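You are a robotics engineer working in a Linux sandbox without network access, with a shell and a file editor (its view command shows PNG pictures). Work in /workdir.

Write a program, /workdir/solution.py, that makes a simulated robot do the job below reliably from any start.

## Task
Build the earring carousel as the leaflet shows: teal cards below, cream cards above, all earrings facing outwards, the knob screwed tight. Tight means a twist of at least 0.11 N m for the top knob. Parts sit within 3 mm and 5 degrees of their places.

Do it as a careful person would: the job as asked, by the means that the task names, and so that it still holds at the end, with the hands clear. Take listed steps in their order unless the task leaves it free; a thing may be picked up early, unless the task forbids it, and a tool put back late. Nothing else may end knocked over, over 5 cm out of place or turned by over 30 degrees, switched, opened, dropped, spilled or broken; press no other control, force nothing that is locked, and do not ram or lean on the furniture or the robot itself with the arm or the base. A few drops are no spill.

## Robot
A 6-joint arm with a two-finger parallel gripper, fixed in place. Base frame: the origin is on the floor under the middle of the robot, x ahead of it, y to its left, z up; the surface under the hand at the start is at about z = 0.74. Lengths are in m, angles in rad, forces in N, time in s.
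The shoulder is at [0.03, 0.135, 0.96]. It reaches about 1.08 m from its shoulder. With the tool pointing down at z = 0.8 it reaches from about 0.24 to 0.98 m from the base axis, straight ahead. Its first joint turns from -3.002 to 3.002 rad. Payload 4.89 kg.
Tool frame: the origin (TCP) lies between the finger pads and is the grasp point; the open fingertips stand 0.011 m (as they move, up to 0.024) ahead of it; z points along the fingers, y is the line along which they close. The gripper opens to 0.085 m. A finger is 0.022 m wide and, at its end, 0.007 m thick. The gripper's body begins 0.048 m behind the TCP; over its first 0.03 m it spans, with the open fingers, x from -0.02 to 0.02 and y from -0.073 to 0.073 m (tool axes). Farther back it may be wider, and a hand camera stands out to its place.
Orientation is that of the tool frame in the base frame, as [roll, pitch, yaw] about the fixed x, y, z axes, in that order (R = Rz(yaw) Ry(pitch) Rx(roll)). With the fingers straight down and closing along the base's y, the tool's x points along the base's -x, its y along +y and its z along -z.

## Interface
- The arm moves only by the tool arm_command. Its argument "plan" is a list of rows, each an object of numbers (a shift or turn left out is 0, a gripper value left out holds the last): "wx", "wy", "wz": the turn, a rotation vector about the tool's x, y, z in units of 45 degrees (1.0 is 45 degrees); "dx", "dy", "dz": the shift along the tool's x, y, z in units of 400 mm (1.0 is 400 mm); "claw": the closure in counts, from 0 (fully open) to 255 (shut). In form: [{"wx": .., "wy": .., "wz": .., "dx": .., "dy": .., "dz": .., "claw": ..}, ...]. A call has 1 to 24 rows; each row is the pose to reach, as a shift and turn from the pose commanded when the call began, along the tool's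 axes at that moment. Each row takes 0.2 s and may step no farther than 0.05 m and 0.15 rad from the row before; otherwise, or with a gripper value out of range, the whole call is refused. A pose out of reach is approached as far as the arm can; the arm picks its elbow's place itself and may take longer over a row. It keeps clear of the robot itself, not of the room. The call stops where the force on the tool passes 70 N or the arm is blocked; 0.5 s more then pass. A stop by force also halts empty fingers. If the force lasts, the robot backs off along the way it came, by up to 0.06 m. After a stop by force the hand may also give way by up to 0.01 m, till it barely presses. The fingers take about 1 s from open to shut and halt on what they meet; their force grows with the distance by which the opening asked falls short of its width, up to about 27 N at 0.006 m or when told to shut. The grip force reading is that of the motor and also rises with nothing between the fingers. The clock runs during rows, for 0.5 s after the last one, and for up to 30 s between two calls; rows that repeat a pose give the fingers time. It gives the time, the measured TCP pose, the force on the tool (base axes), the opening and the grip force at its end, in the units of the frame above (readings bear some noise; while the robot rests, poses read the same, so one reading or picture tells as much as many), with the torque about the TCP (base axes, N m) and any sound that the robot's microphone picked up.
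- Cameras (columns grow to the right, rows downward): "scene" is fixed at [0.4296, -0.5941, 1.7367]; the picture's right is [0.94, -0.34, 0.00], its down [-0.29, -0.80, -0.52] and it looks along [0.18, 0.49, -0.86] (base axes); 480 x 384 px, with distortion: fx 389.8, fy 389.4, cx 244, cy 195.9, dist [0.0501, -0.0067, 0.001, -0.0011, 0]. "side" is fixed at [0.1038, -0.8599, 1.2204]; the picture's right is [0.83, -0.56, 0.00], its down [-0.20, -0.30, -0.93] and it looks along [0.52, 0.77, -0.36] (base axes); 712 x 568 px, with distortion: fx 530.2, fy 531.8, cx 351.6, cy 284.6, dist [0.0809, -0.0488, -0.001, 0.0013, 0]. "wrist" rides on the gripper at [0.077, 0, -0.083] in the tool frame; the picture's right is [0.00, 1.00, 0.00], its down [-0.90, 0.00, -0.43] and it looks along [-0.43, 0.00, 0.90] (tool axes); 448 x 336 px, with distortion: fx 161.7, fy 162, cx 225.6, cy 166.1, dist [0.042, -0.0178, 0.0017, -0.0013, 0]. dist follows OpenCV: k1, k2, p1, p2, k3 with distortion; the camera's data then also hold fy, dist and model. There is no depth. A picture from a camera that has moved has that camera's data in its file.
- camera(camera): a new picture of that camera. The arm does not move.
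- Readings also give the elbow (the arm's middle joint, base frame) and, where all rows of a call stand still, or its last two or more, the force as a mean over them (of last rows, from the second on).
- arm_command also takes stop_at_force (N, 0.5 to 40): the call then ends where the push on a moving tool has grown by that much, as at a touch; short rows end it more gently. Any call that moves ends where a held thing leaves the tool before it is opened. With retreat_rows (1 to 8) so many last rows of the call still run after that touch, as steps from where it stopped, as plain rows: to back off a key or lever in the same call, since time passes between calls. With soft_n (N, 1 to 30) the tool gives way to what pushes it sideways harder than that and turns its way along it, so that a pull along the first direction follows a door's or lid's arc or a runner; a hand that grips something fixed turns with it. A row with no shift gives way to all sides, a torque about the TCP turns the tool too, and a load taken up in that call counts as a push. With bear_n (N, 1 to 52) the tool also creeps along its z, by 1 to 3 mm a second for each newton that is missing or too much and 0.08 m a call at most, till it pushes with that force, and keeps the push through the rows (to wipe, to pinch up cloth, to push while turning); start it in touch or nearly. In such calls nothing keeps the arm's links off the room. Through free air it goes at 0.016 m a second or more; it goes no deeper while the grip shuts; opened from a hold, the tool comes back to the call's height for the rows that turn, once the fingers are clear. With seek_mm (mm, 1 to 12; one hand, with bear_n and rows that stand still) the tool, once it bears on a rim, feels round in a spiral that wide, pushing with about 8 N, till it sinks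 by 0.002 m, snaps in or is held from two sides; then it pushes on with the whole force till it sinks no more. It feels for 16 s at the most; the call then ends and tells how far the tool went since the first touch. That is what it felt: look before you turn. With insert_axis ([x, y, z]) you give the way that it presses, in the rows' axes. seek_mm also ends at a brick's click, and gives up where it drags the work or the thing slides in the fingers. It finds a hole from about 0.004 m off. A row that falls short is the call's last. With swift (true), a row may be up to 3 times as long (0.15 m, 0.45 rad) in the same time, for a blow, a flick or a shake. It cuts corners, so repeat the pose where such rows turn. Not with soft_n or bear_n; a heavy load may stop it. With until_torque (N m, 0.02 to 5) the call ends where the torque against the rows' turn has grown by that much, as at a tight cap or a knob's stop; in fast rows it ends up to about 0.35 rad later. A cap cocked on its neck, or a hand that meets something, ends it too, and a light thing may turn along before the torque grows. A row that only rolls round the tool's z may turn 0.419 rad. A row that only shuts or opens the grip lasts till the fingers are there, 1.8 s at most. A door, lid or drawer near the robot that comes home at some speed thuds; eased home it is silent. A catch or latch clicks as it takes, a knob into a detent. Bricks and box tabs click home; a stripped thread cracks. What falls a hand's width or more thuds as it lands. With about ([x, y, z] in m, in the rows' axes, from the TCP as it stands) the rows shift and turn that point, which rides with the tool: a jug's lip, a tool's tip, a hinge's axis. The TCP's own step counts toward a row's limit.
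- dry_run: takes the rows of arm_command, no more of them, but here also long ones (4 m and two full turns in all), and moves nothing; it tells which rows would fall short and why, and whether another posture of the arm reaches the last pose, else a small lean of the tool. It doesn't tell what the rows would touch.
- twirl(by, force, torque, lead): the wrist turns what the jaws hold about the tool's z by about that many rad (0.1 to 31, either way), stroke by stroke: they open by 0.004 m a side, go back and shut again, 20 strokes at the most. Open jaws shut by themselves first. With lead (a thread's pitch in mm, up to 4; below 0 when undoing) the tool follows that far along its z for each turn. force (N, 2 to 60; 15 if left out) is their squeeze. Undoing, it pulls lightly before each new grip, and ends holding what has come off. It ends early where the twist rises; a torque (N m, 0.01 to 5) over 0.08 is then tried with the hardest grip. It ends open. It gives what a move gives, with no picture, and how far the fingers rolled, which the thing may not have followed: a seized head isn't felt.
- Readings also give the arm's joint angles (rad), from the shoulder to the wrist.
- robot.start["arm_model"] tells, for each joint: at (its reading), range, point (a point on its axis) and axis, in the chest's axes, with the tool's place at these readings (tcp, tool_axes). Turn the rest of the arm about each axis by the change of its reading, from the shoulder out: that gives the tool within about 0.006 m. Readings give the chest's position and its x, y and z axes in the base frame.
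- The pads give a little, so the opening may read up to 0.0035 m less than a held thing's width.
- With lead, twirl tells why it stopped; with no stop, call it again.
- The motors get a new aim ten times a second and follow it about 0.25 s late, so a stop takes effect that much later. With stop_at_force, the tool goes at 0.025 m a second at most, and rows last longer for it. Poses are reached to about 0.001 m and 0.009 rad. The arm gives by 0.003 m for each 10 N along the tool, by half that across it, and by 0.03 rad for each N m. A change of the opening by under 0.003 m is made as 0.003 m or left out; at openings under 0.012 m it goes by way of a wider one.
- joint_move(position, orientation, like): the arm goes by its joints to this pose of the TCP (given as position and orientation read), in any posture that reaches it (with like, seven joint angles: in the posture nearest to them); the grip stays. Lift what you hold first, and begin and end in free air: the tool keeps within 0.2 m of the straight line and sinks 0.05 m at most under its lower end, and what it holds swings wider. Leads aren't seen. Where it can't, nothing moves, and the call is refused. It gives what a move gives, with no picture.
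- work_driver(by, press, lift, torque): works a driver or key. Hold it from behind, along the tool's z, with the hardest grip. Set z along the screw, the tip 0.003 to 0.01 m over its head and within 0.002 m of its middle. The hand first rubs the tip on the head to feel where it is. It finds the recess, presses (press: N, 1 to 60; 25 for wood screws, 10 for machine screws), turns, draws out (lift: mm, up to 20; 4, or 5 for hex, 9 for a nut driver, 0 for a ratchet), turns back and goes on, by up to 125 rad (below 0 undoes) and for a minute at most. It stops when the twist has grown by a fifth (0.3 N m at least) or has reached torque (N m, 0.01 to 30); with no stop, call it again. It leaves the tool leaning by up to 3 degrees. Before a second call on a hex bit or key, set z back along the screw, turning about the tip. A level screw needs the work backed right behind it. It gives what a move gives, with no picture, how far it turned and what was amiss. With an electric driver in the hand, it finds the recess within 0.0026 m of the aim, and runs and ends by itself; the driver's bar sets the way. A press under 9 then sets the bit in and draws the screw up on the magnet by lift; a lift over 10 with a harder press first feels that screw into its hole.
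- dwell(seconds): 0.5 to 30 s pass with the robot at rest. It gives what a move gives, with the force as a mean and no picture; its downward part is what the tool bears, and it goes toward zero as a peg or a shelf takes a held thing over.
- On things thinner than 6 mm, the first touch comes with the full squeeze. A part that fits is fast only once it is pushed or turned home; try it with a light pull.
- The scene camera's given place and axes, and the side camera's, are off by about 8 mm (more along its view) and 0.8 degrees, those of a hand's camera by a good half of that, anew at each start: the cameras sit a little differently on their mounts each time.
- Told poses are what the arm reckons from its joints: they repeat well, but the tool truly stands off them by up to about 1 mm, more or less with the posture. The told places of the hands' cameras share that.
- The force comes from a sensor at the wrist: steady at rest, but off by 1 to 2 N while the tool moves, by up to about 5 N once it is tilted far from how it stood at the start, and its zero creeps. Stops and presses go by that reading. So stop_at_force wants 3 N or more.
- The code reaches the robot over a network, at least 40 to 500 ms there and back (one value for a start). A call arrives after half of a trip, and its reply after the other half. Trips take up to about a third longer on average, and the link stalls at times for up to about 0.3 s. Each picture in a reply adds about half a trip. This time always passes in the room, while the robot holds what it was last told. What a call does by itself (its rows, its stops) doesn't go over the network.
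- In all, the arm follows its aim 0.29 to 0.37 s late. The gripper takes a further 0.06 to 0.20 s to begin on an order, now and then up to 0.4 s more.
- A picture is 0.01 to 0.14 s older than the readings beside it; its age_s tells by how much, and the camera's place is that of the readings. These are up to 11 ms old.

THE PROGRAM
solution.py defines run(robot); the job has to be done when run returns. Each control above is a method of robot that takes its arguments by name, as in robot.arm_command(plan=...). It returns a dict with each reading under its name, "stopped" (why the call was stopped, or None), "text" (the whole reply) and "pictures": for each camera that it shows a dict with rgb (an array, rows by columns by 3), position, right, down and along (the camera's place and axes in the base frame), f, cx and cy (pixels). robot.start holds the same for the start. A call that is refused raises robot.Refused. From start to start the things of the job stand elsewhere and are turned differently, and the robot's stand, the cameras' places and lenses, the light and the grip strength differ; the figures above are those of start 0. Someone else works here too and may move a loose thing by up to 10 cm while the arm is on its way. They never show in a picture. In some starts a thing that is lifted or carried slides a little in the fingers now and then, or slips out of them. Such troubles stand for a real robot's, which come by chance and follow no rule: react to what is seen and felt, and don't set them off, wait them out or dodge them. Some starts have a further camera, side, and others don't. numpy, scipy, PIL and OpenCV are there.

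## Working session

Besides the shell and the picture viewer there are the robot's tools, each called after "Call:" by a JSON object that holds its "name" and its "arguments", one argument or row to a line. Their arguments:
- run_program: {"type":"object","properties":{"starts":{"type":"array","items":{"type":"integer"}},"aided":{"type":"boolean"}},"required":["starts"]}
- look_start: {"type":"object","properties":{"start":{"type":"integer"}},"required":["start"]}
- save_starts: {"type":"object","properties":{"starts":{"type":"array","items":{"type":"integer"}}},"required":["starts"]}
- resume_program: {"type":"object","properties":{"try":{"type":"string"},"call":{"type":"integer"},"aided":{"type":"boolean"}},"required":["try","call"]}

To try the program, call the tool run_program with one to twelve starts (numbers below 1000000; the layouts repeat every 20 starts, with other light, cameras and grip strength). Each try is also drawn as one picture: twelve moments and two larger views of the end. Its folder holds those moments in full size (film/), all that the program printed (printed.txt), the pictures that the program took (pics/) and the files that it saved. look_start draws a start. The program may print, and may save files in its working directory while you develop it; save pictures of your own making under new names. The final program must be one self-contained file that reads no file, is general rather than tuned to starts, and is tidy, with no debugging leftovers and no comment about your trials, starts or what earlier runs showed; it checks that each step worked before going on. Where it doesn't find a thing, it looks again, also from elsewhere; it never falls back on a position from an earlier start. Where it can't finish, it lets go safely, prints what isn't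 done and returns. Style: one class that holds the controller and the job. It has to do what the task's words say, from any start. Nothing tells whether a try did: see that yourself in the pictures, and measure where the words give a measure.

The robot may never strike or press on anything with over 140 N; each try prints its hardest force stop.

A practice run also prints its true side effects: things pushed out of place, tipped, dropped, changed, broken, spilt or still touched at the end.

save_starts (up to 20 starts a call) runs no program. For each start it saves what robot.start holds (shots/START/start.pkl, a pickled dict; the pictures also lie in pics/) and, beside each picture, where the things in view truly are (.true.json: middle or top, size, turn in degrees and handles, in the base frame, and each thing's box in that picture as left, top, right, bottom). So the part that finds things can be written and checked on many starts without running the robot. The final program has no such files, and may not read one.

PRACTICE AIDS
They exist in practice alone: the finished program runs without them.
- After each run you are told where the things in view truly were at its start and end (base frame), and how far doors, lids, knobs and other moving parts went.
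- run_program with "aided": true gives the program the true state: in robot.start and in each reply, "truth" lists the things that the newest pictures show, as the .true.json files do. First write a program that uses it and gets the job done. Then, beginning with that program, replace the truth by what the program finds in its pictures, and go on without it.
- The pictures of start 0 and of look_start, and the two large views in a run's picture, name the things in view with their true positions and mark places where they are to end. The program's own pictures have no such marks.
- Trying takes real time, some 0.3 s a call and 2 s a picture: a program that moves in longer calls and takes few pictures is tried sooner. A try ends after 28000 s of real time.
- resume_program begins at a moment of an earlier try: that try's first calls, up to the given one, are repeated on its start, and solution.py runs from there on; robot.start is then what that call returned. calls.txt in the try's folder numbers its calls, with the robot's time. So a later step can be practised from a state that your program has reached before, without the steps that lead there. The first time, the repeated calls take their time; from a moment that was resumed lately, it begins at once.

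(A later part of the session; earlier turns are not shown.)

Call:
{"name": "resume_program", "arguments": {
  "try": "066_start181",
  "call": 439,
  "aided": true
}}

```text
start 181: the program ran to its end; ended at 1725 s after 282 calls; force stops 0; side effects: none; picture: runs/069_start181/film.png
truly, at the start (base frame, m): carousel foot middle [0.522, -0.202, 0.842], turned 178.0 degrees; bearing ring middle [0.617, 0.223, 0.745], turned 160.0 degrees; spacer tube middle [0.598, 0.156, 0.767], turned -3.0 degrees; large tier middle [0.545, 0.011, 0.76], turned 19.0 degrees; earring card middle [0.684, 0.153, 0.782], turned -89.0 degrees; earring card middle [0.688, -0.051, 0.782], turned -89.0 degrees; earring card middle [0.743, -0.382, 0.782], turned -90.0 degrees; earring card middle [0.743, -0.45, 0.782], turned -90.0 degrees; small tier middle [0.613, -0.374, 0.775], turned -78.0 degrees; earring card middle [0.685, 0.085, 0.782], turned -89.0 degrees; earring card middle [0.69, -0.119, 0.782], turned -89.0 degrees; earring card middle [0.743, -0.314, 0.782], turned -90.0 degrees; earring card middle [0.743, -0.586, 0.782], turned -90.0 degrees; top knob middle [0.594, -0.634, 0.749], turned 8.0 degrees; card rack middle [0.745, -0.45, 0.751], turned -90.0 degrees; earring card middle [0.743, -0.518, 0.782], turned -90.0 degrees
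truly, at the end (base frame, m): carousel foot middle [0.458, -0.207, 0.842], turned 176.0 degrees; bearing ring middle [0.458, -0.207, 0.761], turned 152.0 degrees; spacer tube middle [0.458, -0.207, 0.834], turned 44.0 degrees; large tier middle [0.458, -0.207, 0.786], turned 0.0 degrees; earring card middle [0.519, -0.207, 0.806], turned 90.0 degrees; earring card middle [0.399, -0.206, 0.806], turned -90.0 degrees; earring card middle [0.459, -0.147, 0.806], turned 180.0 degrees; earring card middle [0.458, -0.268, 0.806], turned 0.0 degrees; small tier middle [0.458, -0.207, 0.896], turned -90.0 degrees; earring card middle [0.458, -0.166, 0.901], turned 180.0 degrees; earring card middle [0.5, -0.208, 0.901], turned 90.0 degrees; earring card middle [0.458, -0.25, 0.901], turned 0.0 degrees; earring card middle [0.415, -0.206, 0.901], turned -90.0 degrees; top knob middle [0.458, -0.207, 0.941], turned 12.0 degrees
Setback at the spacer: the arm stopped in row 12: the held thing left the tool; the commanded pose is now the measured one.
Setback at cream card 2: the arm stopped in row 4: the held thing left the tool; the commanded pose is now the measured one.
The carousel is built.
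```

```bash
cd /workdir; for r in 068_start182 069_start181; do sh ls.sh $r "PRINT|BUG" 170; tail -1 runs/$r/log.txt; done; cat mk.sh; cat src/d_see.py
```

```text
[153 1231s] PRINT The carousel is built.
[153 1231s] real 417 cpu 26 pics 32
[38 1081s] PRINT Setback at the spacer: the arm stopped in row 12: the held thing left the tool; the commanded pose is now the measured one.
[190 1544s] PRINT Setback at cream card 2: the arm stopped in row 4: the held thing left the tool; the commanded pose is now the measured one.
[282 1725s] PRINT The carousel is built.
[282 1725s] real 712 cpu 70 pics 62
cat src/*.py > final.py; python3 mkexp.py "$@"; python3 -m py_compile solution.py; python3 -m pyflakes final.py 2>/dev/null

    # -------------------------------------------------------------------------------------------- seeing

    def snap(self):
        """A picture from the hand's camera. Things in whose place it shows bare table are marked as lost."""
        view = pinhole(self.robot.camera(camera="wrist")["pictures"]["wrist"])
        view.tool = self.tool()
        view.hand = hand_shape(round(np.clip(self.reading["width"], 0, FULL_OPENING) / MM))
        view.usable = view.valid & ~ndimage.binary_dilation(cover(view, view.hand, inverse(self.mount)), iterations=10)
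        view.rgb *= self.gains
        view.table = bare_table(view.rgb, view.usable)
        if self.held:
            self.held.pose = view.tool @ self.in_hand
        for thing in self.things:
            if not (thing.base or thing.lost or thing is self.held) and apart(view.tool, thing.pose, 3) < 0.4:
                pixels = self.surface(view, thing)
                # Glare on brass can look like the table.
                most = 0.7 if thing.model.solids[0].material == "brass" else 0.25
                thing.lost = len(pixels) > 30 and pick_pixels(view.table, pixels).mean() > most
        self.last_view = view
        return view

    def camera(self, view):
        return view.tool @ self.mount

    def in_the_way(self, view, thing):
        """The hand and the other things that may overlap a thing in a view, with their poses in the camera's frame."""
        into = inverse(self.camera(view))

        def cone(other):
            centre = apply(into @ other.pose, other.model.centre)
            return unit(centre), np.arcsin(min(other.model.extent / np.linalg.norm(centre), 1))

        axis, spread = cone(thing)
        return [(view.hand, inverse(self.mount))] + [
            (other.model, into @ other.pose) for other in self.things
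            if other is not thing and not other.lost
            and np.arccos(min(cone(other)[0] @ axis, 1)) < cone(other)[1] + spread]

    def fit(self, group, views, spread, reaches, pivot=None):
        """Finds the motion of a rigid group of things that suits the views best, without making it.

        spread gives the plausible shift and turn along the pivot's axes. Returns the motion, and the numbers of
        edge points that confirm it and that should have.
        """
        if pivot is None:
            pivot = group[0].pose if leaning(group[0].pose) < 10 * DEG else shift(*middle(group[0]))
        free = np.flatnonzero(spread)

        def motion(values):
            return pivot @ nudge(np.eye(6)[:, free] @ values) @ inverse(pivot)

        def placer(into, pose):
            return lambda values: into @ motion(values) @ pose

        sights = [(view, thing.model, placer(inverse(self.camera(view)), thing.pose), self.in_the_way(view, thing))
                  for view in views for thing in group]
        values, confirmed, expected = align(sights, np.asarray(spread)[free], reaches)
        return motion(values), confirmed, expected

    def surface(self, view, thing):
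        return visible_surface(view, thing.model, inverse(self.camera(view)) @ thing.pose, self.in_the_way(view, thing))

    def colours(self, thing, views):
        """The colours that the views show where a thing is thought to be."""
        pixels = [(view, self.surface(view, thing)) for view in views]
        return np.vstack([np.zeros((0, 3))] + [colours_at(view, p[None])[0] for view, p in pixels if len(p)])

    def showing(self, view, thing):
        """How many edge points of a thing a view shows."""
        pose = inverse(self.camera(view)) @ thing.pose
        return sum(len(edge[0]) for edge in visible_edges(view, thing.model, pose, self.in_the_way(view, thing)))

    def riders(self, thing):
        """A thing and all that stands in or on it."""
        return [thing] + [rider for other in self.things if other.base is thing for rider in self.riders(other)]

    def bearer(self, thing):
        """What stands on the table under a thing; the thing itself if it is loose."""
        return self.bearer(thing.base) if thing.base else thing

    def stands(self, thing):
        """Whether a thing stands properly: a card in a slot, any other part upright on the rod or on the table."""
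        on_table = "card" not in thing.name and leaning(thing.pose) < 3 * DEG and thing.pose[2, 3] < self.table + 3 * MM
        return on_table or thing.base is not None

    def displace(self, thing, motion):
        for rider in self.riders(thing):
            rider.pose = motion @ rider.pose

    def measure(self, thing, views, spread=LOOSE, least=0.55):
        """Corrects a thing's pose from views. Returns whether they show it about where it was thought to be."""
        group = [thing] + [rider for rider in self.riders(thing)[1:] if "card" not in rider.name]
        motion, confirmed, expected = self.fit(group, views, spread, (6, 3, 2, 2))
        if confirmed < least * expected + 6:
            return False
        self.displace(thing, motion)
        return True

    def look_at(self, things, distance=0.22, shun=()):
        """Takes a picture from a clear pose that shows these things well, if it can from another side than shun."""
        focus = np.mean([apply(thing.pose, thing.model.solids[0].centre) for thing in things], axis=0)
        obstacles = self.obstacles(self.held)
        best = np.inf, None
        for scale, yaw, tilt in product((1, 1.3, 1.7, 2.4), np.arange(0, 360, 30) * DEG, np.array([-20, 0, 25]) * DEG):
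            camera = hand_at([0, 0, 0], yaw, tilt) @ self.mount @ turn(x=10 * DEG)
            pose = hand_at(focus - scale * distance * camera[:3, 2] - camera[:3, 3], yaw, tilt)
            stale = any(unit(focus - self.camera(view)[:3, 3]) @ camera[:3, 2] > 0.9 for view in shun)
            cost = 100 * (stale + (scale > 2))
            if (cost < best[0] + 50 and self.can_reach(pose)
                    and self.gaps(pose, FULL_OPENING, obstacles, loaded=True).min() > 0.9 * ROOM):
                view = SimpleNamespace(**{**vars(self.last_view), "tool": pose, "hand": hand_shape(85)})
                fronts = [unit(self.camera(view)[:3, 3] - focus) @ thing.pose[:3, 0]
                          for thing in things if "card" in thing.name and thing.base]
                worth = np.mean([np.log(self.showing(view, thing) + 1) for thing in things]) + 4 * min(fronts + [0.55])
                best = min(best, (cost + self.detour(pose) - worth, pose), key=lambda option: option[0])
        if best[1] is None:
            raise RuntimeError(f"there is no clear view of the {things[0].name}")
        self.travel(best[1], None if self.held else FULL_OPENING)
        return self.snap()

    # -------------------------------------------------------------------------------------------- finding the things

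    def map_table(self, views, height=0.0, masks=None):
        """For each cell at a height over the table: in how many views it lies before bare table, and in any at all."""
        bare, seen = np.zeros(MAP_SIZE), np.zeros(MAP_SIZE)
        for view, mask in zip(views, masks or [view.table for view in views]):
            camera = self.camera(view)
            near = np.linalg.norm(MAP_POINTS - camera[:2, 3], axis=-1) < 1.3 * (camera[2, 3] - self.table - height)
            bare += near & onto_map(view, camera, mask, self.table + height)
            seen += near & onto_map(view, camera, view.usable, self.table + height)
        return bare, seen

    def sweep(self, offset=0.0):
        """Pictures from high above. Places that have turned out not to be over the table are left out."""
        stations = [hand_at([r * np.cos(b), r * np.sin(b), self.table + TALLEST + 0.07], b)
                    for r, step in ((0.46, 36), (0.8, 22)) for b in (np.arange(-4, 4) + offset) * step * DEG]
        stations = [self.within_reach(pose) for pose in stations if abs(heading(pose @ DOWN)) < 85 * DEG]
        stations = list(filter(self.can_reach, stations))
        views = []
        while stations:
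            pose = stations.pop(np.argmin([self.detour(station) for station in stations]))
            bare, seen = self.map_table(views)
            below = np.linalg.norm(MAP_POINTS - pose[:2, 3], axis=-1) < 0.12
            if np.mean(((bare > 0) | (seen == 0))[below]) > 0.3:
                self.travel(pose, None if self.held else FULL_OPENING)
                views.append(self.snap())
        return views

    def spot(self, thing, views):
        """The likeliest place on the table for a thing, as (score, pose). A laden foot is known by its large tier."""
        poses = [(rider, rider.pose) for rider in self.riders(thing)]
        shown = next((rider for rider, _ in poses if rider.name == "large tier"), thing)
        base = shown.model.solids[0]
        bare, seen = self.map_table(views, apply(inverse(thing.pose) @ shown.pose, base.centre)[2])
        taken = np.where(seen > 0, 1 - bare / np.maximum(seen, 1), 1) ** 2
        yaws = np.arange(0, np.pi, 4 * DEG) if thing.name == "rack" else [heading(thing.pose)]
        rest = [other for other in self.things if other.base is None and other is not thing and other is not self.held]

        def rate():
            near = sorted(views, key=lambda view: -len(self.surface(view, shown)) / apart(view.tool, shown.pose, 3))[:4]
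            self.displace(thing, self.fit([shown], near, LOOSE * [1, 1, 0, 0, 0, len(yaws) > 1], (4,))[0])
            colour = likeness(self.colours(shown, near), base.material)
            if colour < 0.2:
                return 0.0, thing.pose
            if "tier" in shown.name:
                self.scan_yaw(shown, near[:2])
            motion, confirmed, expected = self.fit([shown], near, LOOSE, (3, 2, 2))
            return colour * confirmed / (expected + 10), motion @ thing.pose

        found = [(0.0, thing.pose)]
        for point, yaw in footprint_peaks(taken, shown.model, yaws, 6):
            self.displace(thing, shift(*point, self.table) @ turn(z=yaw) @ inverse(thing.pose))
            if not any(overlap(thing, other) for other in rest):
                found.append(rate())
            for rider, pose in poses:
                rider.pose = pose
        return max(found, key=lambda entry: entry[0])

    def scan_yaw(self, tier, views, least=0.0):
        """Turns a tier's model, with its cards, to where it suits the views best, if that is at least so well."""
        def set_yaw(angle):
            self.displace(tier, centre @ turn(z=angle) @ inverse(tier.pose))

        centre, group, trials = tier.pose, self.riders(tier), []
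        for angle in np.arange(-42, 43, 6) * DEG:
            set_yaw(angle)
            trials.append((sum(self.fit(group, [view], LOOSE / 3, (2, 2))[1] for view in views), angle))
        set_yaw(max(trials)[1])
        motion, confirmed, expected = self.fit(group, views, LOOSE * [0.3, 0.3, 0, 0, 0, 1], (3, 2, 2), tier.pose)
        set_yaw(step_between(centre, motion @ tier.pose)[5] if confirmed >= least * (expected + 20) else 0.0)

    def discover(self, names, views, least):
        """Adds the named things to the known ones, the plainest first. Adds views until all are found."""
        wanted = [make(name, np.eye(4)) for name in names]
        offsets = [0.5, 0.25]
        while wanted:
            spots = [self.spot(thing, views) for thing in wanted]
            best = np.argmax([score for score, _ in spots])
            if spots[best][0] > least:
                wanted[best].pose = spots[best][1]
                self.things.append(wanted.pop(best))
            elif offsets:
                views += self.sweep(offsets.pop(0))
            else:
                raise RuntimeError(f"the {wanted[0].name} is nowhere to be seen")

    def calibrate(self, views):
        """Finds the camera's true place on the hand, and the table's height, from many views of the known things."""
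        def stand(k, values):
            x, y, yaw = values[7 + 3 * k:10 + 3 * k]
            return shift(x, y, values[6]) @ self.things[k].pose @ turn(z=yaw)

        def placer(view, k):
            return lambda values: inverse(self.camera(view) @ nudge(values[:6])) @ stand(k, values)

        sights = [(view, thing.model, placer(view, k), self.in_the_way(view, thing))
                  for view in views for k, thing in enumerate(self.things) if apart(view.tool, thing.pose) < 0.45]
        spread = [5 * MM] * 3 + [0.6 * DEG] * 3 + [1 * MM] + [10 * MM, 10 * MM, 5 * DEG] * len(self.things)
        values, confirmed, expected = align(sights, spread, (5, 3, 2, 2))
        for k, thing in enumerate(self.things):
            thing.pose = stand(k, values)
        self.mount = self.mount @ nudge(values[:6])
        self.table += values[6]
        return confirmed / (expected + 1)

    def map_clutter(self, views):
        """Maps all else that stands on the table, as columns that reach as high as the views can't rule out."""
        bare, seen = self.map_table(views)
        regions = ndimage.label(bare > 0)[0]
        points = MAP_POINTS[regions == 1 + np.bincount(regions.ravel())[1:].argmax()]
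        self.map_edge(points, views)
        known = np.zeros(MAP_SIZE, bool)
        for thing in self.things:
            known[cells_of(apply(thing.pose, thing.model.skin))] = True
        top_area = hull_of(np.vstack([points, 1.1 * points])) & (self.beyond_edge(MAP_POINTS) < 0)
        unknown = top_area & (seen > 0) & (bare == 0) & (ndimage.distance_transform_edt(~known) > 5)
        unknown = ndimage.binary_opening(unknown, iterations=2)
        standing, top = unknown, np.zeros(MAP_SIZE)
        for height in np.arange(0.02, TALLEST, 0.02):
            top[standing] = self.table + height
            standing = standing & (self.map_table(views, height)[0] == 0)
        self.clutter_top = ndimage.maximum_filter(top, 2 * int((ROOM + LINK_RADIUS / 2) / CELL) + 1)
        self.clutter_gap = -depth_within(unknown)

    def map_edge(self, points, views):
        """Finds the table's edge that faces the robot: its middle, with x pointing off the table, and its length."""
        corners = cv2.boxPoints(cv2.minAreaRect(points.astype(np.float32))).astype(float)
        middles = (corners + np.roll(corners, 1, axis=0)) / 2
        outward = unit(middles - corners.mean(axis=0))
        side = np.argmin(outward @ corners.mean(axis=0))
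        self.edge = shift(*middles[side], self.table) @ turn(z=np.arctan2(*outward[side, ::-1]))
        self.edge_length = np.linalg.norm(corners[side] - corners[side - 1])
        # Seen from beyond the edge, the table's side looks like more of its top.
        above = [view for view in views if self.beyond_edge(self.camera(view)[:3, 3]) < 0]
        self.edge = self.edge @ shift(self.beyond_edge(points[self.map_table(above)[0][cells_of(points)] > 0]).max())
        motion = self.fit([make("table edge", self.edge)], above, [6 * MM, 0, 0, 0, 0, 1 * DEG], (6, 3, 2))[0]
        self.edge = motion @ self.edge

    def read_rack(self, rack):
        """Adds the cards that stand in a rack, and tells their colours from a look at their faces."""
        if rack.pose[:2, 0] @ rack.pose[:2, 3] > 0:
            rack.pose = rack.pose @ turn(z=np.pi)
        cards = [make("teal card", rack.pose @ seat, rack) for seat in rack.model.seats]
        self.things += cards
        views = []
        while cards and len(views) < 3:
            views.append(self.look_at(cards, 0.26, views))
            self.measure(rack, views)
            for card in cards:
                colours = self.colours(card, views)
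                score, colour = max((likeness(colours, colour), colour) for colour in ("teal", "cream"))
                card.name = f"{colour} card" if score > 0.3 and len(colours) > 40 else "other card"
                card.model = SHAPES[card.name] if len(colours) > 40 else card.model
            cards = [card for card in cards if len(self.colours(card, views)) <= 40]

    def survey(self):
        """Finds all the parts and whatever else is on the table, and calibrates the camera on the way."""
        self.things = []
        views = self.sweep()
        self.discover(["foot", "large tier", "small tier"], views, 0.15)
        self.calibrate(views)
        self.discover(["rack", "rack"], views, 0.5)
        self.map_clutter(views)
        close = []
        for _ in range(3):
            close.append(self.look_at([self.named("large tier")], 0.26, close))
        for tier in self.named("large tier"), self.named("small tier"):
            self.scan_yaw(tier, sorted(views + close, key=lambda view: -self.showing(view, tier))[:2])
        if self.calibrate(views + close) < 0.7:
            raise RuntimeError("the pictures do not agree with each other")
        self.discover(["ring", "spacer", "knob"], views, 0.3)
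        self.map_clutter(views)
        for rack in [thing for thing in self.things if thing.name == "rack"]:
            self.read_rack(rack)

    def named(self, name):
        return next(thing for thing in self.things if thing.name == name)

    def confirm(self, thing):
        """Measures a rack or the foot afresh, with the turn of its top tier. Returns whether it is about in place."""
        tiers = [rider for rider in self.riders(thing) if "tier" in rider.name]
        shown = max(tiers, key=lambda tier: tier.pose[2, 3], default=thing)
        views = []
        for _ in range(2):
            views.append(self.look_at([shown], 0.26, views))
        if tiers:
            self.measure(thing, views, LOOSE * [1, 1, 0, 0, 0, 0], 0.25)
            self.scan_yaw(shown, views, 0.35)
        return self.measure(thing, views, least=0.4)

    def find_again(self, thing):
        """Finds a rack or the foot when it is not where it was: first nearby, then all over the table."""
        views = []
        for attempt in range(4):
            if attempt < 2:
                views += [self.look_at([thing], 0.36, views)]
            else:
                views += self.sweep(attempt / 4)
            score, pose = self.spot(thing, views)
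            if score > 0.35:
                yaw = heading(thing.pose) + (thing.name == "rack") * wrap(heading(pose) - heading(thing.pose), np.pi)
                self.displace(thing, shift(*pose[:3, 3]) @ turn(z=yaw) @ inverse(thing.pose))
                thing.lost = False
                if self.confirm(thing):
                    return
        thing.lost = True
        raise RuntimeError(f"the {thing.name} is nowhere to be seen")

    def weigh_pixels(self, view, thing):
        """Notes in a view how much each pixel speaks for or against a lost thing, and what may hide it there."""
        view.camera = self.camera(view)
        eye, lines = view.camera[:3, 3], sight_lines(view) @ view.camera[:3, :3].T

        def cells_at(height):
            return cells_of(eye + lines * (height - eye[2]) / np.minimum(lines[..., 2:], -1e-3))

        foreign = depth_within(self.table_top())[cells_at(self.table)] < 4 * MM
        for height in np.arange(self.table + 0.04, eye[2], 0.04):
            foreign |= ((self.clutter_gap < 0) & (self.clutter_top > height))[cells_at(height)]
        rival = np.maximum(view.table, 0.85 * foreign)
        view.depth = np.full(view.valid.shape, np.inf)
        for other in self.things:
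            if not other.lost and other is not self.held:
                depth = depth_image(view, other.model, inverse(view.camera) @ other.pose)
                material = other.model.solids[0].material
                alike = resemblance(view.rgb, material) if material else 0.8
                rival = np.maximum(rival, alike * ndimage.binary_dilation(np.isfinite(depth), iterations=2))
                view.depth = np.minimum(view.depth, depth)
        view.evidence = (resemblance(view.rgb, thing.model.solids[0].material) - rival) * view.usable
        view.evidence[[0, -1]] = view.evidence[:, [0, -1]] = 0

    def free_seats(self, carrier, but=None):
        """The empty slots of a rack or tier."""
        cards = [rider for rider in self.riders(carrier)[1:] if rider is not but]
        return [seat for seat in carrier.model.seats
                if all(apart(card.pose, carrier.pose @ seat) > 20 * MM for card in cards)]

    def guesses(self, thing, views):
        """Poses that suit the views, as (pose, freedom, base): at rest on the table, in a slot, on the rod, anyhow."""
        model, random, foot = thing.model, np.random.default_rng(0), self.named("foot")
        eyes = np.vstack([np.tile(view.camera[:3, 3], (np.sum(view.evidence > 0.4), 1)) for view in views])
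        lines = np.vstack([sight_lines(view)[view.evidence > 0.4] @ view.camera[:3, :3].T for view in views])
        if len(lines) < 10:
            return

        def seeds(heights):
            chosen = random.integers(len(lines), size=len(heights))
            runs = (heights - eyes[chosen, 2]) / np.minimum(lines[chosen, 2], -0.1)
            return eyes[chosen] + lines[chosen] * runs[:, None]

        def breed(turns, centres, freedom):
            return best_silhouette(views, model, turns, centres, freedom, self.table), np.array(freedom)

        yaws = Rotation.from_rotvec(random.uniform(0, 2 * np.pi, (3000, 1)) * [0, 0, 1])
        for tip in [-QUARTER] if "card" in thing.name else [0] if "tier" in thing.name else [0, QUARTER]:
            height = apply(resting(model, turn(y=tip), [0, 0, self.table]), model.centre)[2]
            turns = yaws * Rotation.from_rotvec([0, tip, 0])
            yield *breed(turns, seeds(np.full(3000, height)), [1, 1, 0, 0, 0, 1]), None
        if thing.name == "knob":
            # Its outline is much the same from all sides, so only its place is sought.
            yield *breed(yaws, seeds(self.table + 0.22 * random.random(3000)), [1, 1, 1, 0, 0, 0]), None
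        else:
            yield *breed(Rotation.random(12000, 0), seeds(self.table + 0.22 * random.random(12000) ** 3), [1] * 6), None
        if "card" in thing.name:
            slots = [(carrier.pose @ seat, np.zeros(6), carrier) for carrier in self.things
                     if hasattr(carrier.model, "seats") for seat in self.free_seats(carrier, thing)]
            yield from slots
            # A card may also stand cocked, with one corner in a slot.
            cocked = np.array([slot[0] @ shift(0, y, SLOT_DEPTH / 2 + 13 * MM * abs(tilt)) @ turn(x=tilt)
                               for slot in slots for y, tilt in random.uniform(-1, 1, (200, 2)) * [15 * MM, 35 * DEG]])
            yield *breed(Rotation.from_matrix(cocked[:, :3, :3]), cocked[:, :3] @ [*model.centre, 1], [1] * 6), None
        else:
            heights = random.uniform(SEAT_HEIGHT[thing.name], foot.model.height, (3000, 1)) * [0, 0, 1]
            yield *breed(yaws, foot.pose[:3, 3] + model.centre + heights, [0, 0, 1, 0, 0, 1]), foot

    def search(self, thing, views):
        """Moves a lost thing's model to where it explains the views best. Returns how well its edges are confirmed."""
        def worth(pose):
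            turns, centres = Rotation.from_matrix(pose[None, :3, :3]), apply(pose, [thing.model.centre])
            return np.ravel(silhouette_worth(views, thing.model, turns, centres, self.table))

        best = 0.0, 0.0, thing.pose, None
        for pose, freedom, base in list(self.guesses(thing, views)):
            if worth(pose)[0] < max(0.2 * worth(pose)[1], 1e-4) or np.linalg.norm(pose[:3, 3] - self.shoulder) > 1.1:
                continue
            thing.pose = pose
            near = sorted(views, key=lambda view: -self.showing(view, thing))[:3]
            if "tier" in thing.name:
                self.scan_yaw(thing, near[:2])
            spread = np.where(freedom, [3 * MM] * 3 + [5 * DEG] * 3, [0.5 * MM] * 2 + [0, 0, 0, 0.5 * DEG])
            motion, confirmed, expected = self.fit([thing], near, spread, (4, 3, 2, 2), shift(*middle(thing)))
            share = confirmed / (expected + 5)
            merit = worth(motion @ thing.pose)[0] * (0.3 + share) * (0.85 if freedom[:3].all() else 1)
            if merit > best[0]:
                best = merit, share, motion @ thing.pose, base
        thing.pose, thing.base = best[2:]
        return best[1]

    def locate(self, thing):
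        """Finds a loose part, however it has come to lie: first near where it was, then all over the table."""
        before, views, share = thing.pose, [], 0.0
        below = resting(thing.model, np.eye(4), [*middle(thing)[:2], self.table])
        for attempt in range(12):
            if share < 0.2:
                share, thing.pose, thing.base = 0.0, below, None
            if attempt in (4, 8) and share < 0.4:
                new = self.sweep(attempt / 16)
            else:
                new = [self.look_at([thing], (0.19 if share else 0.27) + thing.model.radius, views[-2:])]
            for view in new:
                self.weigh_pixels(view, thing)
            views += new
            aimed, share = middle(thing), self.search(thing, views)
            steady = attempt and len(new) == 1 and np.linalg.norm(middle(thing) - aimed) < 40 * MM
            if steady and share > 0.72 - 0.045 * attempt:
                thing.lost = False
                self.orient(thing, views[-2:], before)
                return
        thing.pose, thing.base = below, None
        raise RuntimeError(f"the {thing.name} is nowhere to be seen")

    def face(self, card, view):
        """The front of a card as a view shows it: log colours against its ground colour, nan where it is not seen."""
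        pose = inverse(self.camera(view)) @ self.fit([card], [view], SLACK, (4, 2, 2))[0] @ card.pose
        eye = inverse(pose)[:3, 3]
        points = np.array(list(product([1], np.arange(-23, 24, 2), np.arange(3, 66, 2)))) * MM
        pixels = project(view, apply(pose, points))
        seen = pick_pixels(view.valid, pixels) & unhidden(points, eye, pose, self.in_the_way(view, card), 2 * MM)
        if seen.sum() < 100 or unit(eye - card.model.centre)[0] < 0.25:
            return np.full((24, 32, 3), np.nan)
        colours = np.log(np.maximum(colours_at(view, pixels[None])[0], 0) + 10)
        return np.where(seen[:, None], colours - np.median(colours[seen], axis=0), np.nan).reshape(24, 32, 3)

    def orient(self, thing, views, before):
        """Settles which end of a loose part is its top and which side of a card its front. Outlines can't tell."""
        if "tier" in thing.name or thing.base:
            return
        poses, merits = [thing.pose @ half for half in turned_over(thing.model)], []
        for thing.pose in poses:
            if "card" in thing.name:
                faces = [face for face in (self.face(thing, view) for view in views) if np.isfinite(face).any()]
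                merit = max(((pattern(face) > PRINTED) * (1 + lettering(face)) - 0.5 for face in faces), default=0.0)
                merits.append(merit - 0.02 * np.linalg.norm(step_between(before, thing.pose)[3:]))
            else:
                merits.append(0.01 * thing.pose[2, 2] + (thing.name == "knob") * self.hole_shows(thing, views))
        thing.pose = poses[np.argmax(merits)]

    def hole_shows(self, knob, views):
        """Above zero if the views show the knob's hole where it should be, or no hole on its top."""
        total = 0.0
        for view, (height, sign) in product(views, [(0.0, -1), (knob.model.height, 1)]):
            pose = inverse(self.camera(view)) @ knob.pose @ shift(z=height)
            if sign * unit(inverse(pose)[:3, 3])[2] > 0.25:
                rings = [cylinder(radius, 0, 0) for radius in (1, 8)]
                inner, outer = (np.median(colours_at(view, project(view, apply(pose, ring))[None])) for ring in rings)
                total += sign * (inner / outer - 0.75)
        return total

    def find_lost(self):
        for thing in sorted(self.things, key=lambda thing: -thing.model.extent):
            if thing.lost:
                self.find_again(thing) if thing.name in ("foot", "rack") else self.locate(thing)
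```

```bash
cd /workdir; rm -rf src_069; cp -r src src_069; sh mk.sh >/dev/null; cp final.py solution.py; awk 'length>120' solution.py | wc -l; cat src/a_geom.py
```

```text
0
"""Builds the earring carousel: ring, large tier, teal cards, spacer, small tier, knob, cream cards.

Every part is a set of convex prisms. The same models serve to measure the parts in the hand camera's
pictures, to plan grips and paths that touch nothing, and to check each step. Poses are 4 x 4 matrices.
A part's origin is the middle of its underside, and a card's earrings face along its x axis.
"""
import re
from functools import lru_cache, partial
from itertools import product, takewhile
from types import SimpleNamespace

import cv2
import numpy as np
from scipy import ndimage, sparse
from scipy.spatial import ConvexHull, cKDTree
from scipy.spatial.distance import cdist
from scipy.spatial.transform import Rotation

MM = 0.001
DEG = np.pi / 180
QUARTER = np.pi / 2
DOWN = np.diag([-1.0, 1.0, -1.0, 1.0])


# ------------------------------------------------------------------------------------------------ poses

def shift(x=0.0, y=0.0, z=0.0):
    pose = np.eye(4)
    pose[:3, 3] = x, y, z
    return pose


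def turn(x=0.0, y=0.0, z=0.0):
    """The pose that turns by this rotation vector."""
    pose = np.eye(4)
    pose[:3, :3] = cv2.Rodrigues(np.array([x, y, z], float))[0]
    return pose


def nudge(step):
    """The pose for a six-vector of shift and rotation vector."""
    return shift(*step[:3]) @ turn(*step[3:])


def inverse(pose):
    return np.linalg.inv(pose)


def step_between(a, b):
    """The six-vector that leads from pose a to pose b, along a's axes."""
    delta = inverse(a) @ b
    return np.r_[delta[:3, 3], Rotation.from_matrix(delta[:3, :3]).as_rotvec()]


def between(a, b, stride, angle):
    """Even steps from pose a to pose b, none longer than this stride or angle."""
    step = step_between(a, b)
    count = int(max(np.linalg.norm(step[:3]) / stride, np.linalg.norm(step[3:]) / angle)) + 1
    return [a @ nudge(step * k / count) for k in range(1, count + 1)]


def separation(a, b):
    """How far two poses differ, a radian counting as 50 mm."""
    return np.linalg.norm(step_between(a, b) * np.repeat([1, 50 * MM], 3))


def nearest_on(path, pose):
    """The pose on a path, or just beyond it, that comes nearest to a pose."""
    a, b = min(zip(path, path[1:]), key=lambda ends: separation(ends[0], pose) + separation(ends[1], pose))
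    return min((a @ nudge(share * step_between(a, b)) for share in np.linspace(-1, 2, 151)),
               key=lambda option: separation(option, pose))


def apply(pose, points):
    return np.asarray(points) @ pose[:3, :3].T + pose[:3, 3]


def unit(vectors):
    return vectors / (np.linalg.norm(vectors, axis=-1, keepdims=True) + 1e-12)


def wrap(angle, period=2 * np.pi):
    return (angle + period / 2) % period - period / 2


def heading(pose):
    return np.arctan2(pose[1, 0], pose[0, 0])


def apart(a, b, axes=2):
    """The level distance between two poses, or with three axes the whole distance."""
    return np.linalg.norm(a[:axes, 3] - b[:axes, 3])


def leaning(pose):
    """The angle between a pose's z axis and the vertical."""
    return np.arccos(np.clip(pose[2, 2], -1, 1))


def centred(pose):
    """A part's pose in the tool frame once the pads have brought its axis midway between them."""
    upright = turn(*np.cross(pose[:3, 2], unit(pose[:3, 2] * [1, 0, 1])))
    return shift(*pose[:3, 3] * [1, 0, 1]) @ upright @ shift(*-pose[:3, 3]) @ pose


def hand_at(point, yaw, tilt=0.0):
    """The tool at a point, fingers down. Yaw 0 has the camera towards -x; a positive tilt lowers the camera."""
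    return shift(*point) @ turn(z=yaw) @ turn(y=-tilt) @ DOWN


# ------------------------------------------------------------------------------------------------ shapes, sizes in mm

def prism(outline, bottom, top):
    """Corners of an upright prism: first those of the bottom face, then those of the top face."""
    outline = np.asarray(outline, float)
    return np.vstack([np.c_[outline, np.full(len(outline), z)] for z in (bottom, top)]) * MM


def cylinder(radius, bottom, top):
    angles = np.linspace(0, 2 * np.pi, 64 if radius > 50 else 24, endpoint=False)
    return prism(radius * np.c_[np.cos(angles), np.sin(angles)], bottom, top)


def block(x0, x1, y0, y1, bottom, top):
    return prism([(x0, y0), (x1, y0), (x1, y1), (x0, y1)], bottom, top)


def skin(corners, gap):
    """Points on a prism's surface, about gap apart."""
    def between(a, b):
        count = int(np.linalg.norm(b - a, axis=1).max() / gap) + 2
        return (a + np.linspace(0, 1, count)[:, None, None] * (b - a)).reshape(-1, 3)

    low, high = (between(face, np.roll(face, 1, axis=0)) for face in np.split(corners, 2))
    points = np.vstack([corners, low, high, between(low, high),
                        between(low, low.mean(axis=0)), between(high, high.mean(axis=0))])
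    return points[np.unique(np.round(points / gap), axis=0, return_index=True)[1]]


def solid(corners, material=None, gap=4 * MM):
    """A convex prism. Its outline is looked for in pictures only if it has a material."""
    centre = corners.mean(axis=0)
    return SimpleNamespace(corners=corners, material=material, skin=skin(corners, gap), centre=centre,
                           radius=np.linalg.norm(corners - centre, axis=1).max(),
                           planes=np.unique(ConvexHull(corners).equations.round(6), axis=0))


def shape(solids, rims=(), **sizes):
    """A rigid model: its solids, and as (corners, kind) the rims of holes, slots and bright patches on their tops."""
    points = np.vstack([part.skin for part in solids])
    centre = (points.min(axis=0) + points.max(axis=0)) / 2
    return SimpleNamespace(solids=solids, rims=list(rims), skin=points, centre=centre,
                           extent=np.linalg.norm(points - centre, axis=1).max(), **sizes)


def tier_shape(radius, orbit, height):
    quarters = [turn(z=k * QUARTER) for k in range(4)]
    pockets = [solid(apply(q, block(orbit - 6, orbit + 6, -30, 30, 6, 21)), "walnut") for q in quarters]
    holes = [apply(q, block(orbit - 2.8, orbit + 2.8, -27.1, 27.1, 21, 21)) for q in quarters]
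    holes.append(cylinder(5.5, height, height))
    return shape([solid(cylinder(radius, 0, 6), "walnut"), solid(cylinder(16, 6, height), "walnut")] + pockets,
                 [(hole, "hollow") for hole in holes], radius=radius * MM, height=height * MM, width=32.8 * MM,
                 hold=(height - 25) * MM, waist=(height - 13) * MM, sag=20 * MM,
                 seats=[q @ shift(orbit * MM, 0, 6 * MM) for q in quarters])


def rack_shape():
    places = [68 * k for k in range(-2, 3)]
    return shape([solid(block(-25, 25, -170, 170, 0, 7.5), "oak")]
                 + [solid(block(-6, 6, y - 30, y + 30, 8, 23)) for y in places],
                 radius=25 * MM, height=23 * MM, seats=[shift(0, y * MM, 8 * MM) for y in places])


def card_shape(colour):
    return shape([solid(block(-1, 1, -26, 26, 0, 68), colour)], radius=26 * MM, height=68 * MM, width=2 * MM,
                 hold=54 * MM, sag=9 * MM)


def round_shape(radius, height, material, hold, bore=None):
    """A cylinder. Its ends are bevelled, so its outline is that of a slightly shorter one."""
    rims = [(cylinder(bore, height, height), "hollow")] if bore else []
    if material == "brass":
        rims.append((cylinder(radius - 0.4, height - 0.2, height - 0.2), "brass top"))
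    return shape([solid(cylinder(radius, 0.8, height - 0.8), material)], rims,
                 radius=radius * MM, height=height * MM, width=(2 * radius + 0.8) * MM, hold=hold * MM,
                 waist=height / 2 * MM, sag=min(height - hold - 2, 20) * MM)


SHAPES = {
    "foot": shape([solid(cylinder(69.2, 0, 15.5), "black"), solid(cylinder(5, 16, 191)), solid(cylinder(3, 191, 203))],
                  radius=70 * MM, height=203 * MM),
    "ring": round_shape(16, 10, "brass", hold=2, bore=5.5),
    "large tier": tier_shape(75, 58, 40),
    "spacer": round_shape(10.8, 55, "walnut", hold=30, bore=5.5),
    "small tier": tier_shape(58, 40, 70),
    "knob": round_shape(12.4, 18, "brass", hold=4),
    "rack": rack_shape(),
    "teal card": card_shape("teal"),
    "cream card": card_shape("cream"),
    "other card": card_shape(None),
    "table edge": shape([solid(block(-60, 0, -600, 600, -0.1, 0), "table")]),
}
SEAT_HEIGHT = {"ring": 16 * MM, "large tier": 26 * MM, "spacer": 66 * MM, "small tier": 121 * MM, "knob": 192 * MM}
STUD_LENGTH = 12 * MM
SLOT_DEPTH = 15 * MM
FULL_OPENING = 85 * MM


def make(name, pose, base=None):
    """A thing in the world. Its base is the rack, tier or foot that it sits in or on, or None if it is loose."""
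    return SimpleNamespace(name=name, model=SHAPES[name], pose=pose, base=base, lost=False, done=False)


def middle(thing):
    return apply(thing.pose, thing.model.centre)


def resting(model, rotation, point):
    """The pose in which a model, so turned, rests on a level top with its middle over a point of that top."""
    pose = rotation @ shift(*-model.centre)
    return shift(*point) @ shift(z=-apply(pose, model.skin)[:, 2].min()) @ pose


def turned_over(model):
    """The half turns about a model's middle: none, and about its x, y and z."""
    return [shift(*model.centre) @ turn(*np.pi * axis) @ shift(*-model.centre) for axis in np.eye(4, 3, -1)]


def overlap(a, b):
    """Whether the middle of either of two upright things lies over the other's base, or nearly."""
    def outside(inner, outer):
        planes = outer.model.solids[0].planes
        return (planes[np.abs(planes[:, 2]) < 0.5] @ inverse(outer.pose) @ inner.pose[:, 3]).max()

    return min(outside(a, b), outside(b, a)) < 10 * MM


def fingertip(opening):
    """How far the fingertips stand ahead of the TCP: they swing forward as they close."""
    return np.sqrt((57.5 * MM) ** 2 - (opening / 2 - 5.5 * MM) ** 2) - 33 * MM


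def pointing_at(point, yaw, tilt):
    """The shut hand with the lowest edge of its fingertips at a point."""
    return hand_at(point, yaw, tilt) @ shift(-np.sign(tilt) * 11 * MM, 0, -fingertip(0))


@lru_cache(maxsize=None)
def hand_shape(opening):
    """The gripper in the tool frame, at an opening given in mm."""
    def across(outline, half_width):
        return prism(outline, -half_width, half_width)[:, [2, 0, 1]]

    def lengthwise(outline, half_width):
        return prism(outline, -half_width, half_width)[:, [0, 2, 1]]

    half, tip = opening / 2, fingertip(opening * MM) / MM
    knuckle = np.array([62 + 7 * (opening / 85) ** 0.5 + 1, -62 - 28 * opening / 85])
    pads, backs, links = [], [], []
    for side in (np.array([1, 1]), np.array([-1, 1])):
        pad = [(half, tip), (half + 7, tip), (half + 7, tip - 37.5), (half, tip - 37.5)]
        back = [(half + 7, tip - 6), (half + 14, tip - 7), (half + 14, tip - 40), (half + 7, tip - 40)]
        link = [(half + 1, tip - 38), (half + 30, tip - 42), knuckle + (5 * opening / 85, 4),
                knuckle - (6, 6), (30, -92), (7, -80)]
        pads.append(solid(across(np.array(pad) * side, 11), "black"))
        backs.append(solid(across(np.array(back) * side, 8)))
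        links.append(solid(across(np.array(link) * side, 18), gap=8 * MM))
    palm = solid(across([(-20, -48), (20, -48), (43, -83), (38, -105), (-38, -105), (-43, -83)], 18), gap=8 * MM)
    rear = [solid(corners, gap=8 * MM) for corners in (
        cylinder(39, -190, -104),
        block(-56, -30, -17, 17, -123, -85),
        lengthwise([(77, -118), (100, -107), (90, -84), (63, -97)], 14),
        lengthwise([(36, -130), (72, -114), (68, -104), (36, -119)], 6))]
    return shape(pads + backs + links + [palm], fingers=np.vstack([s.skin for s in pads + backs]),
                 body=np.vstack([s.skin for s in links + [palm] + rear]))
```

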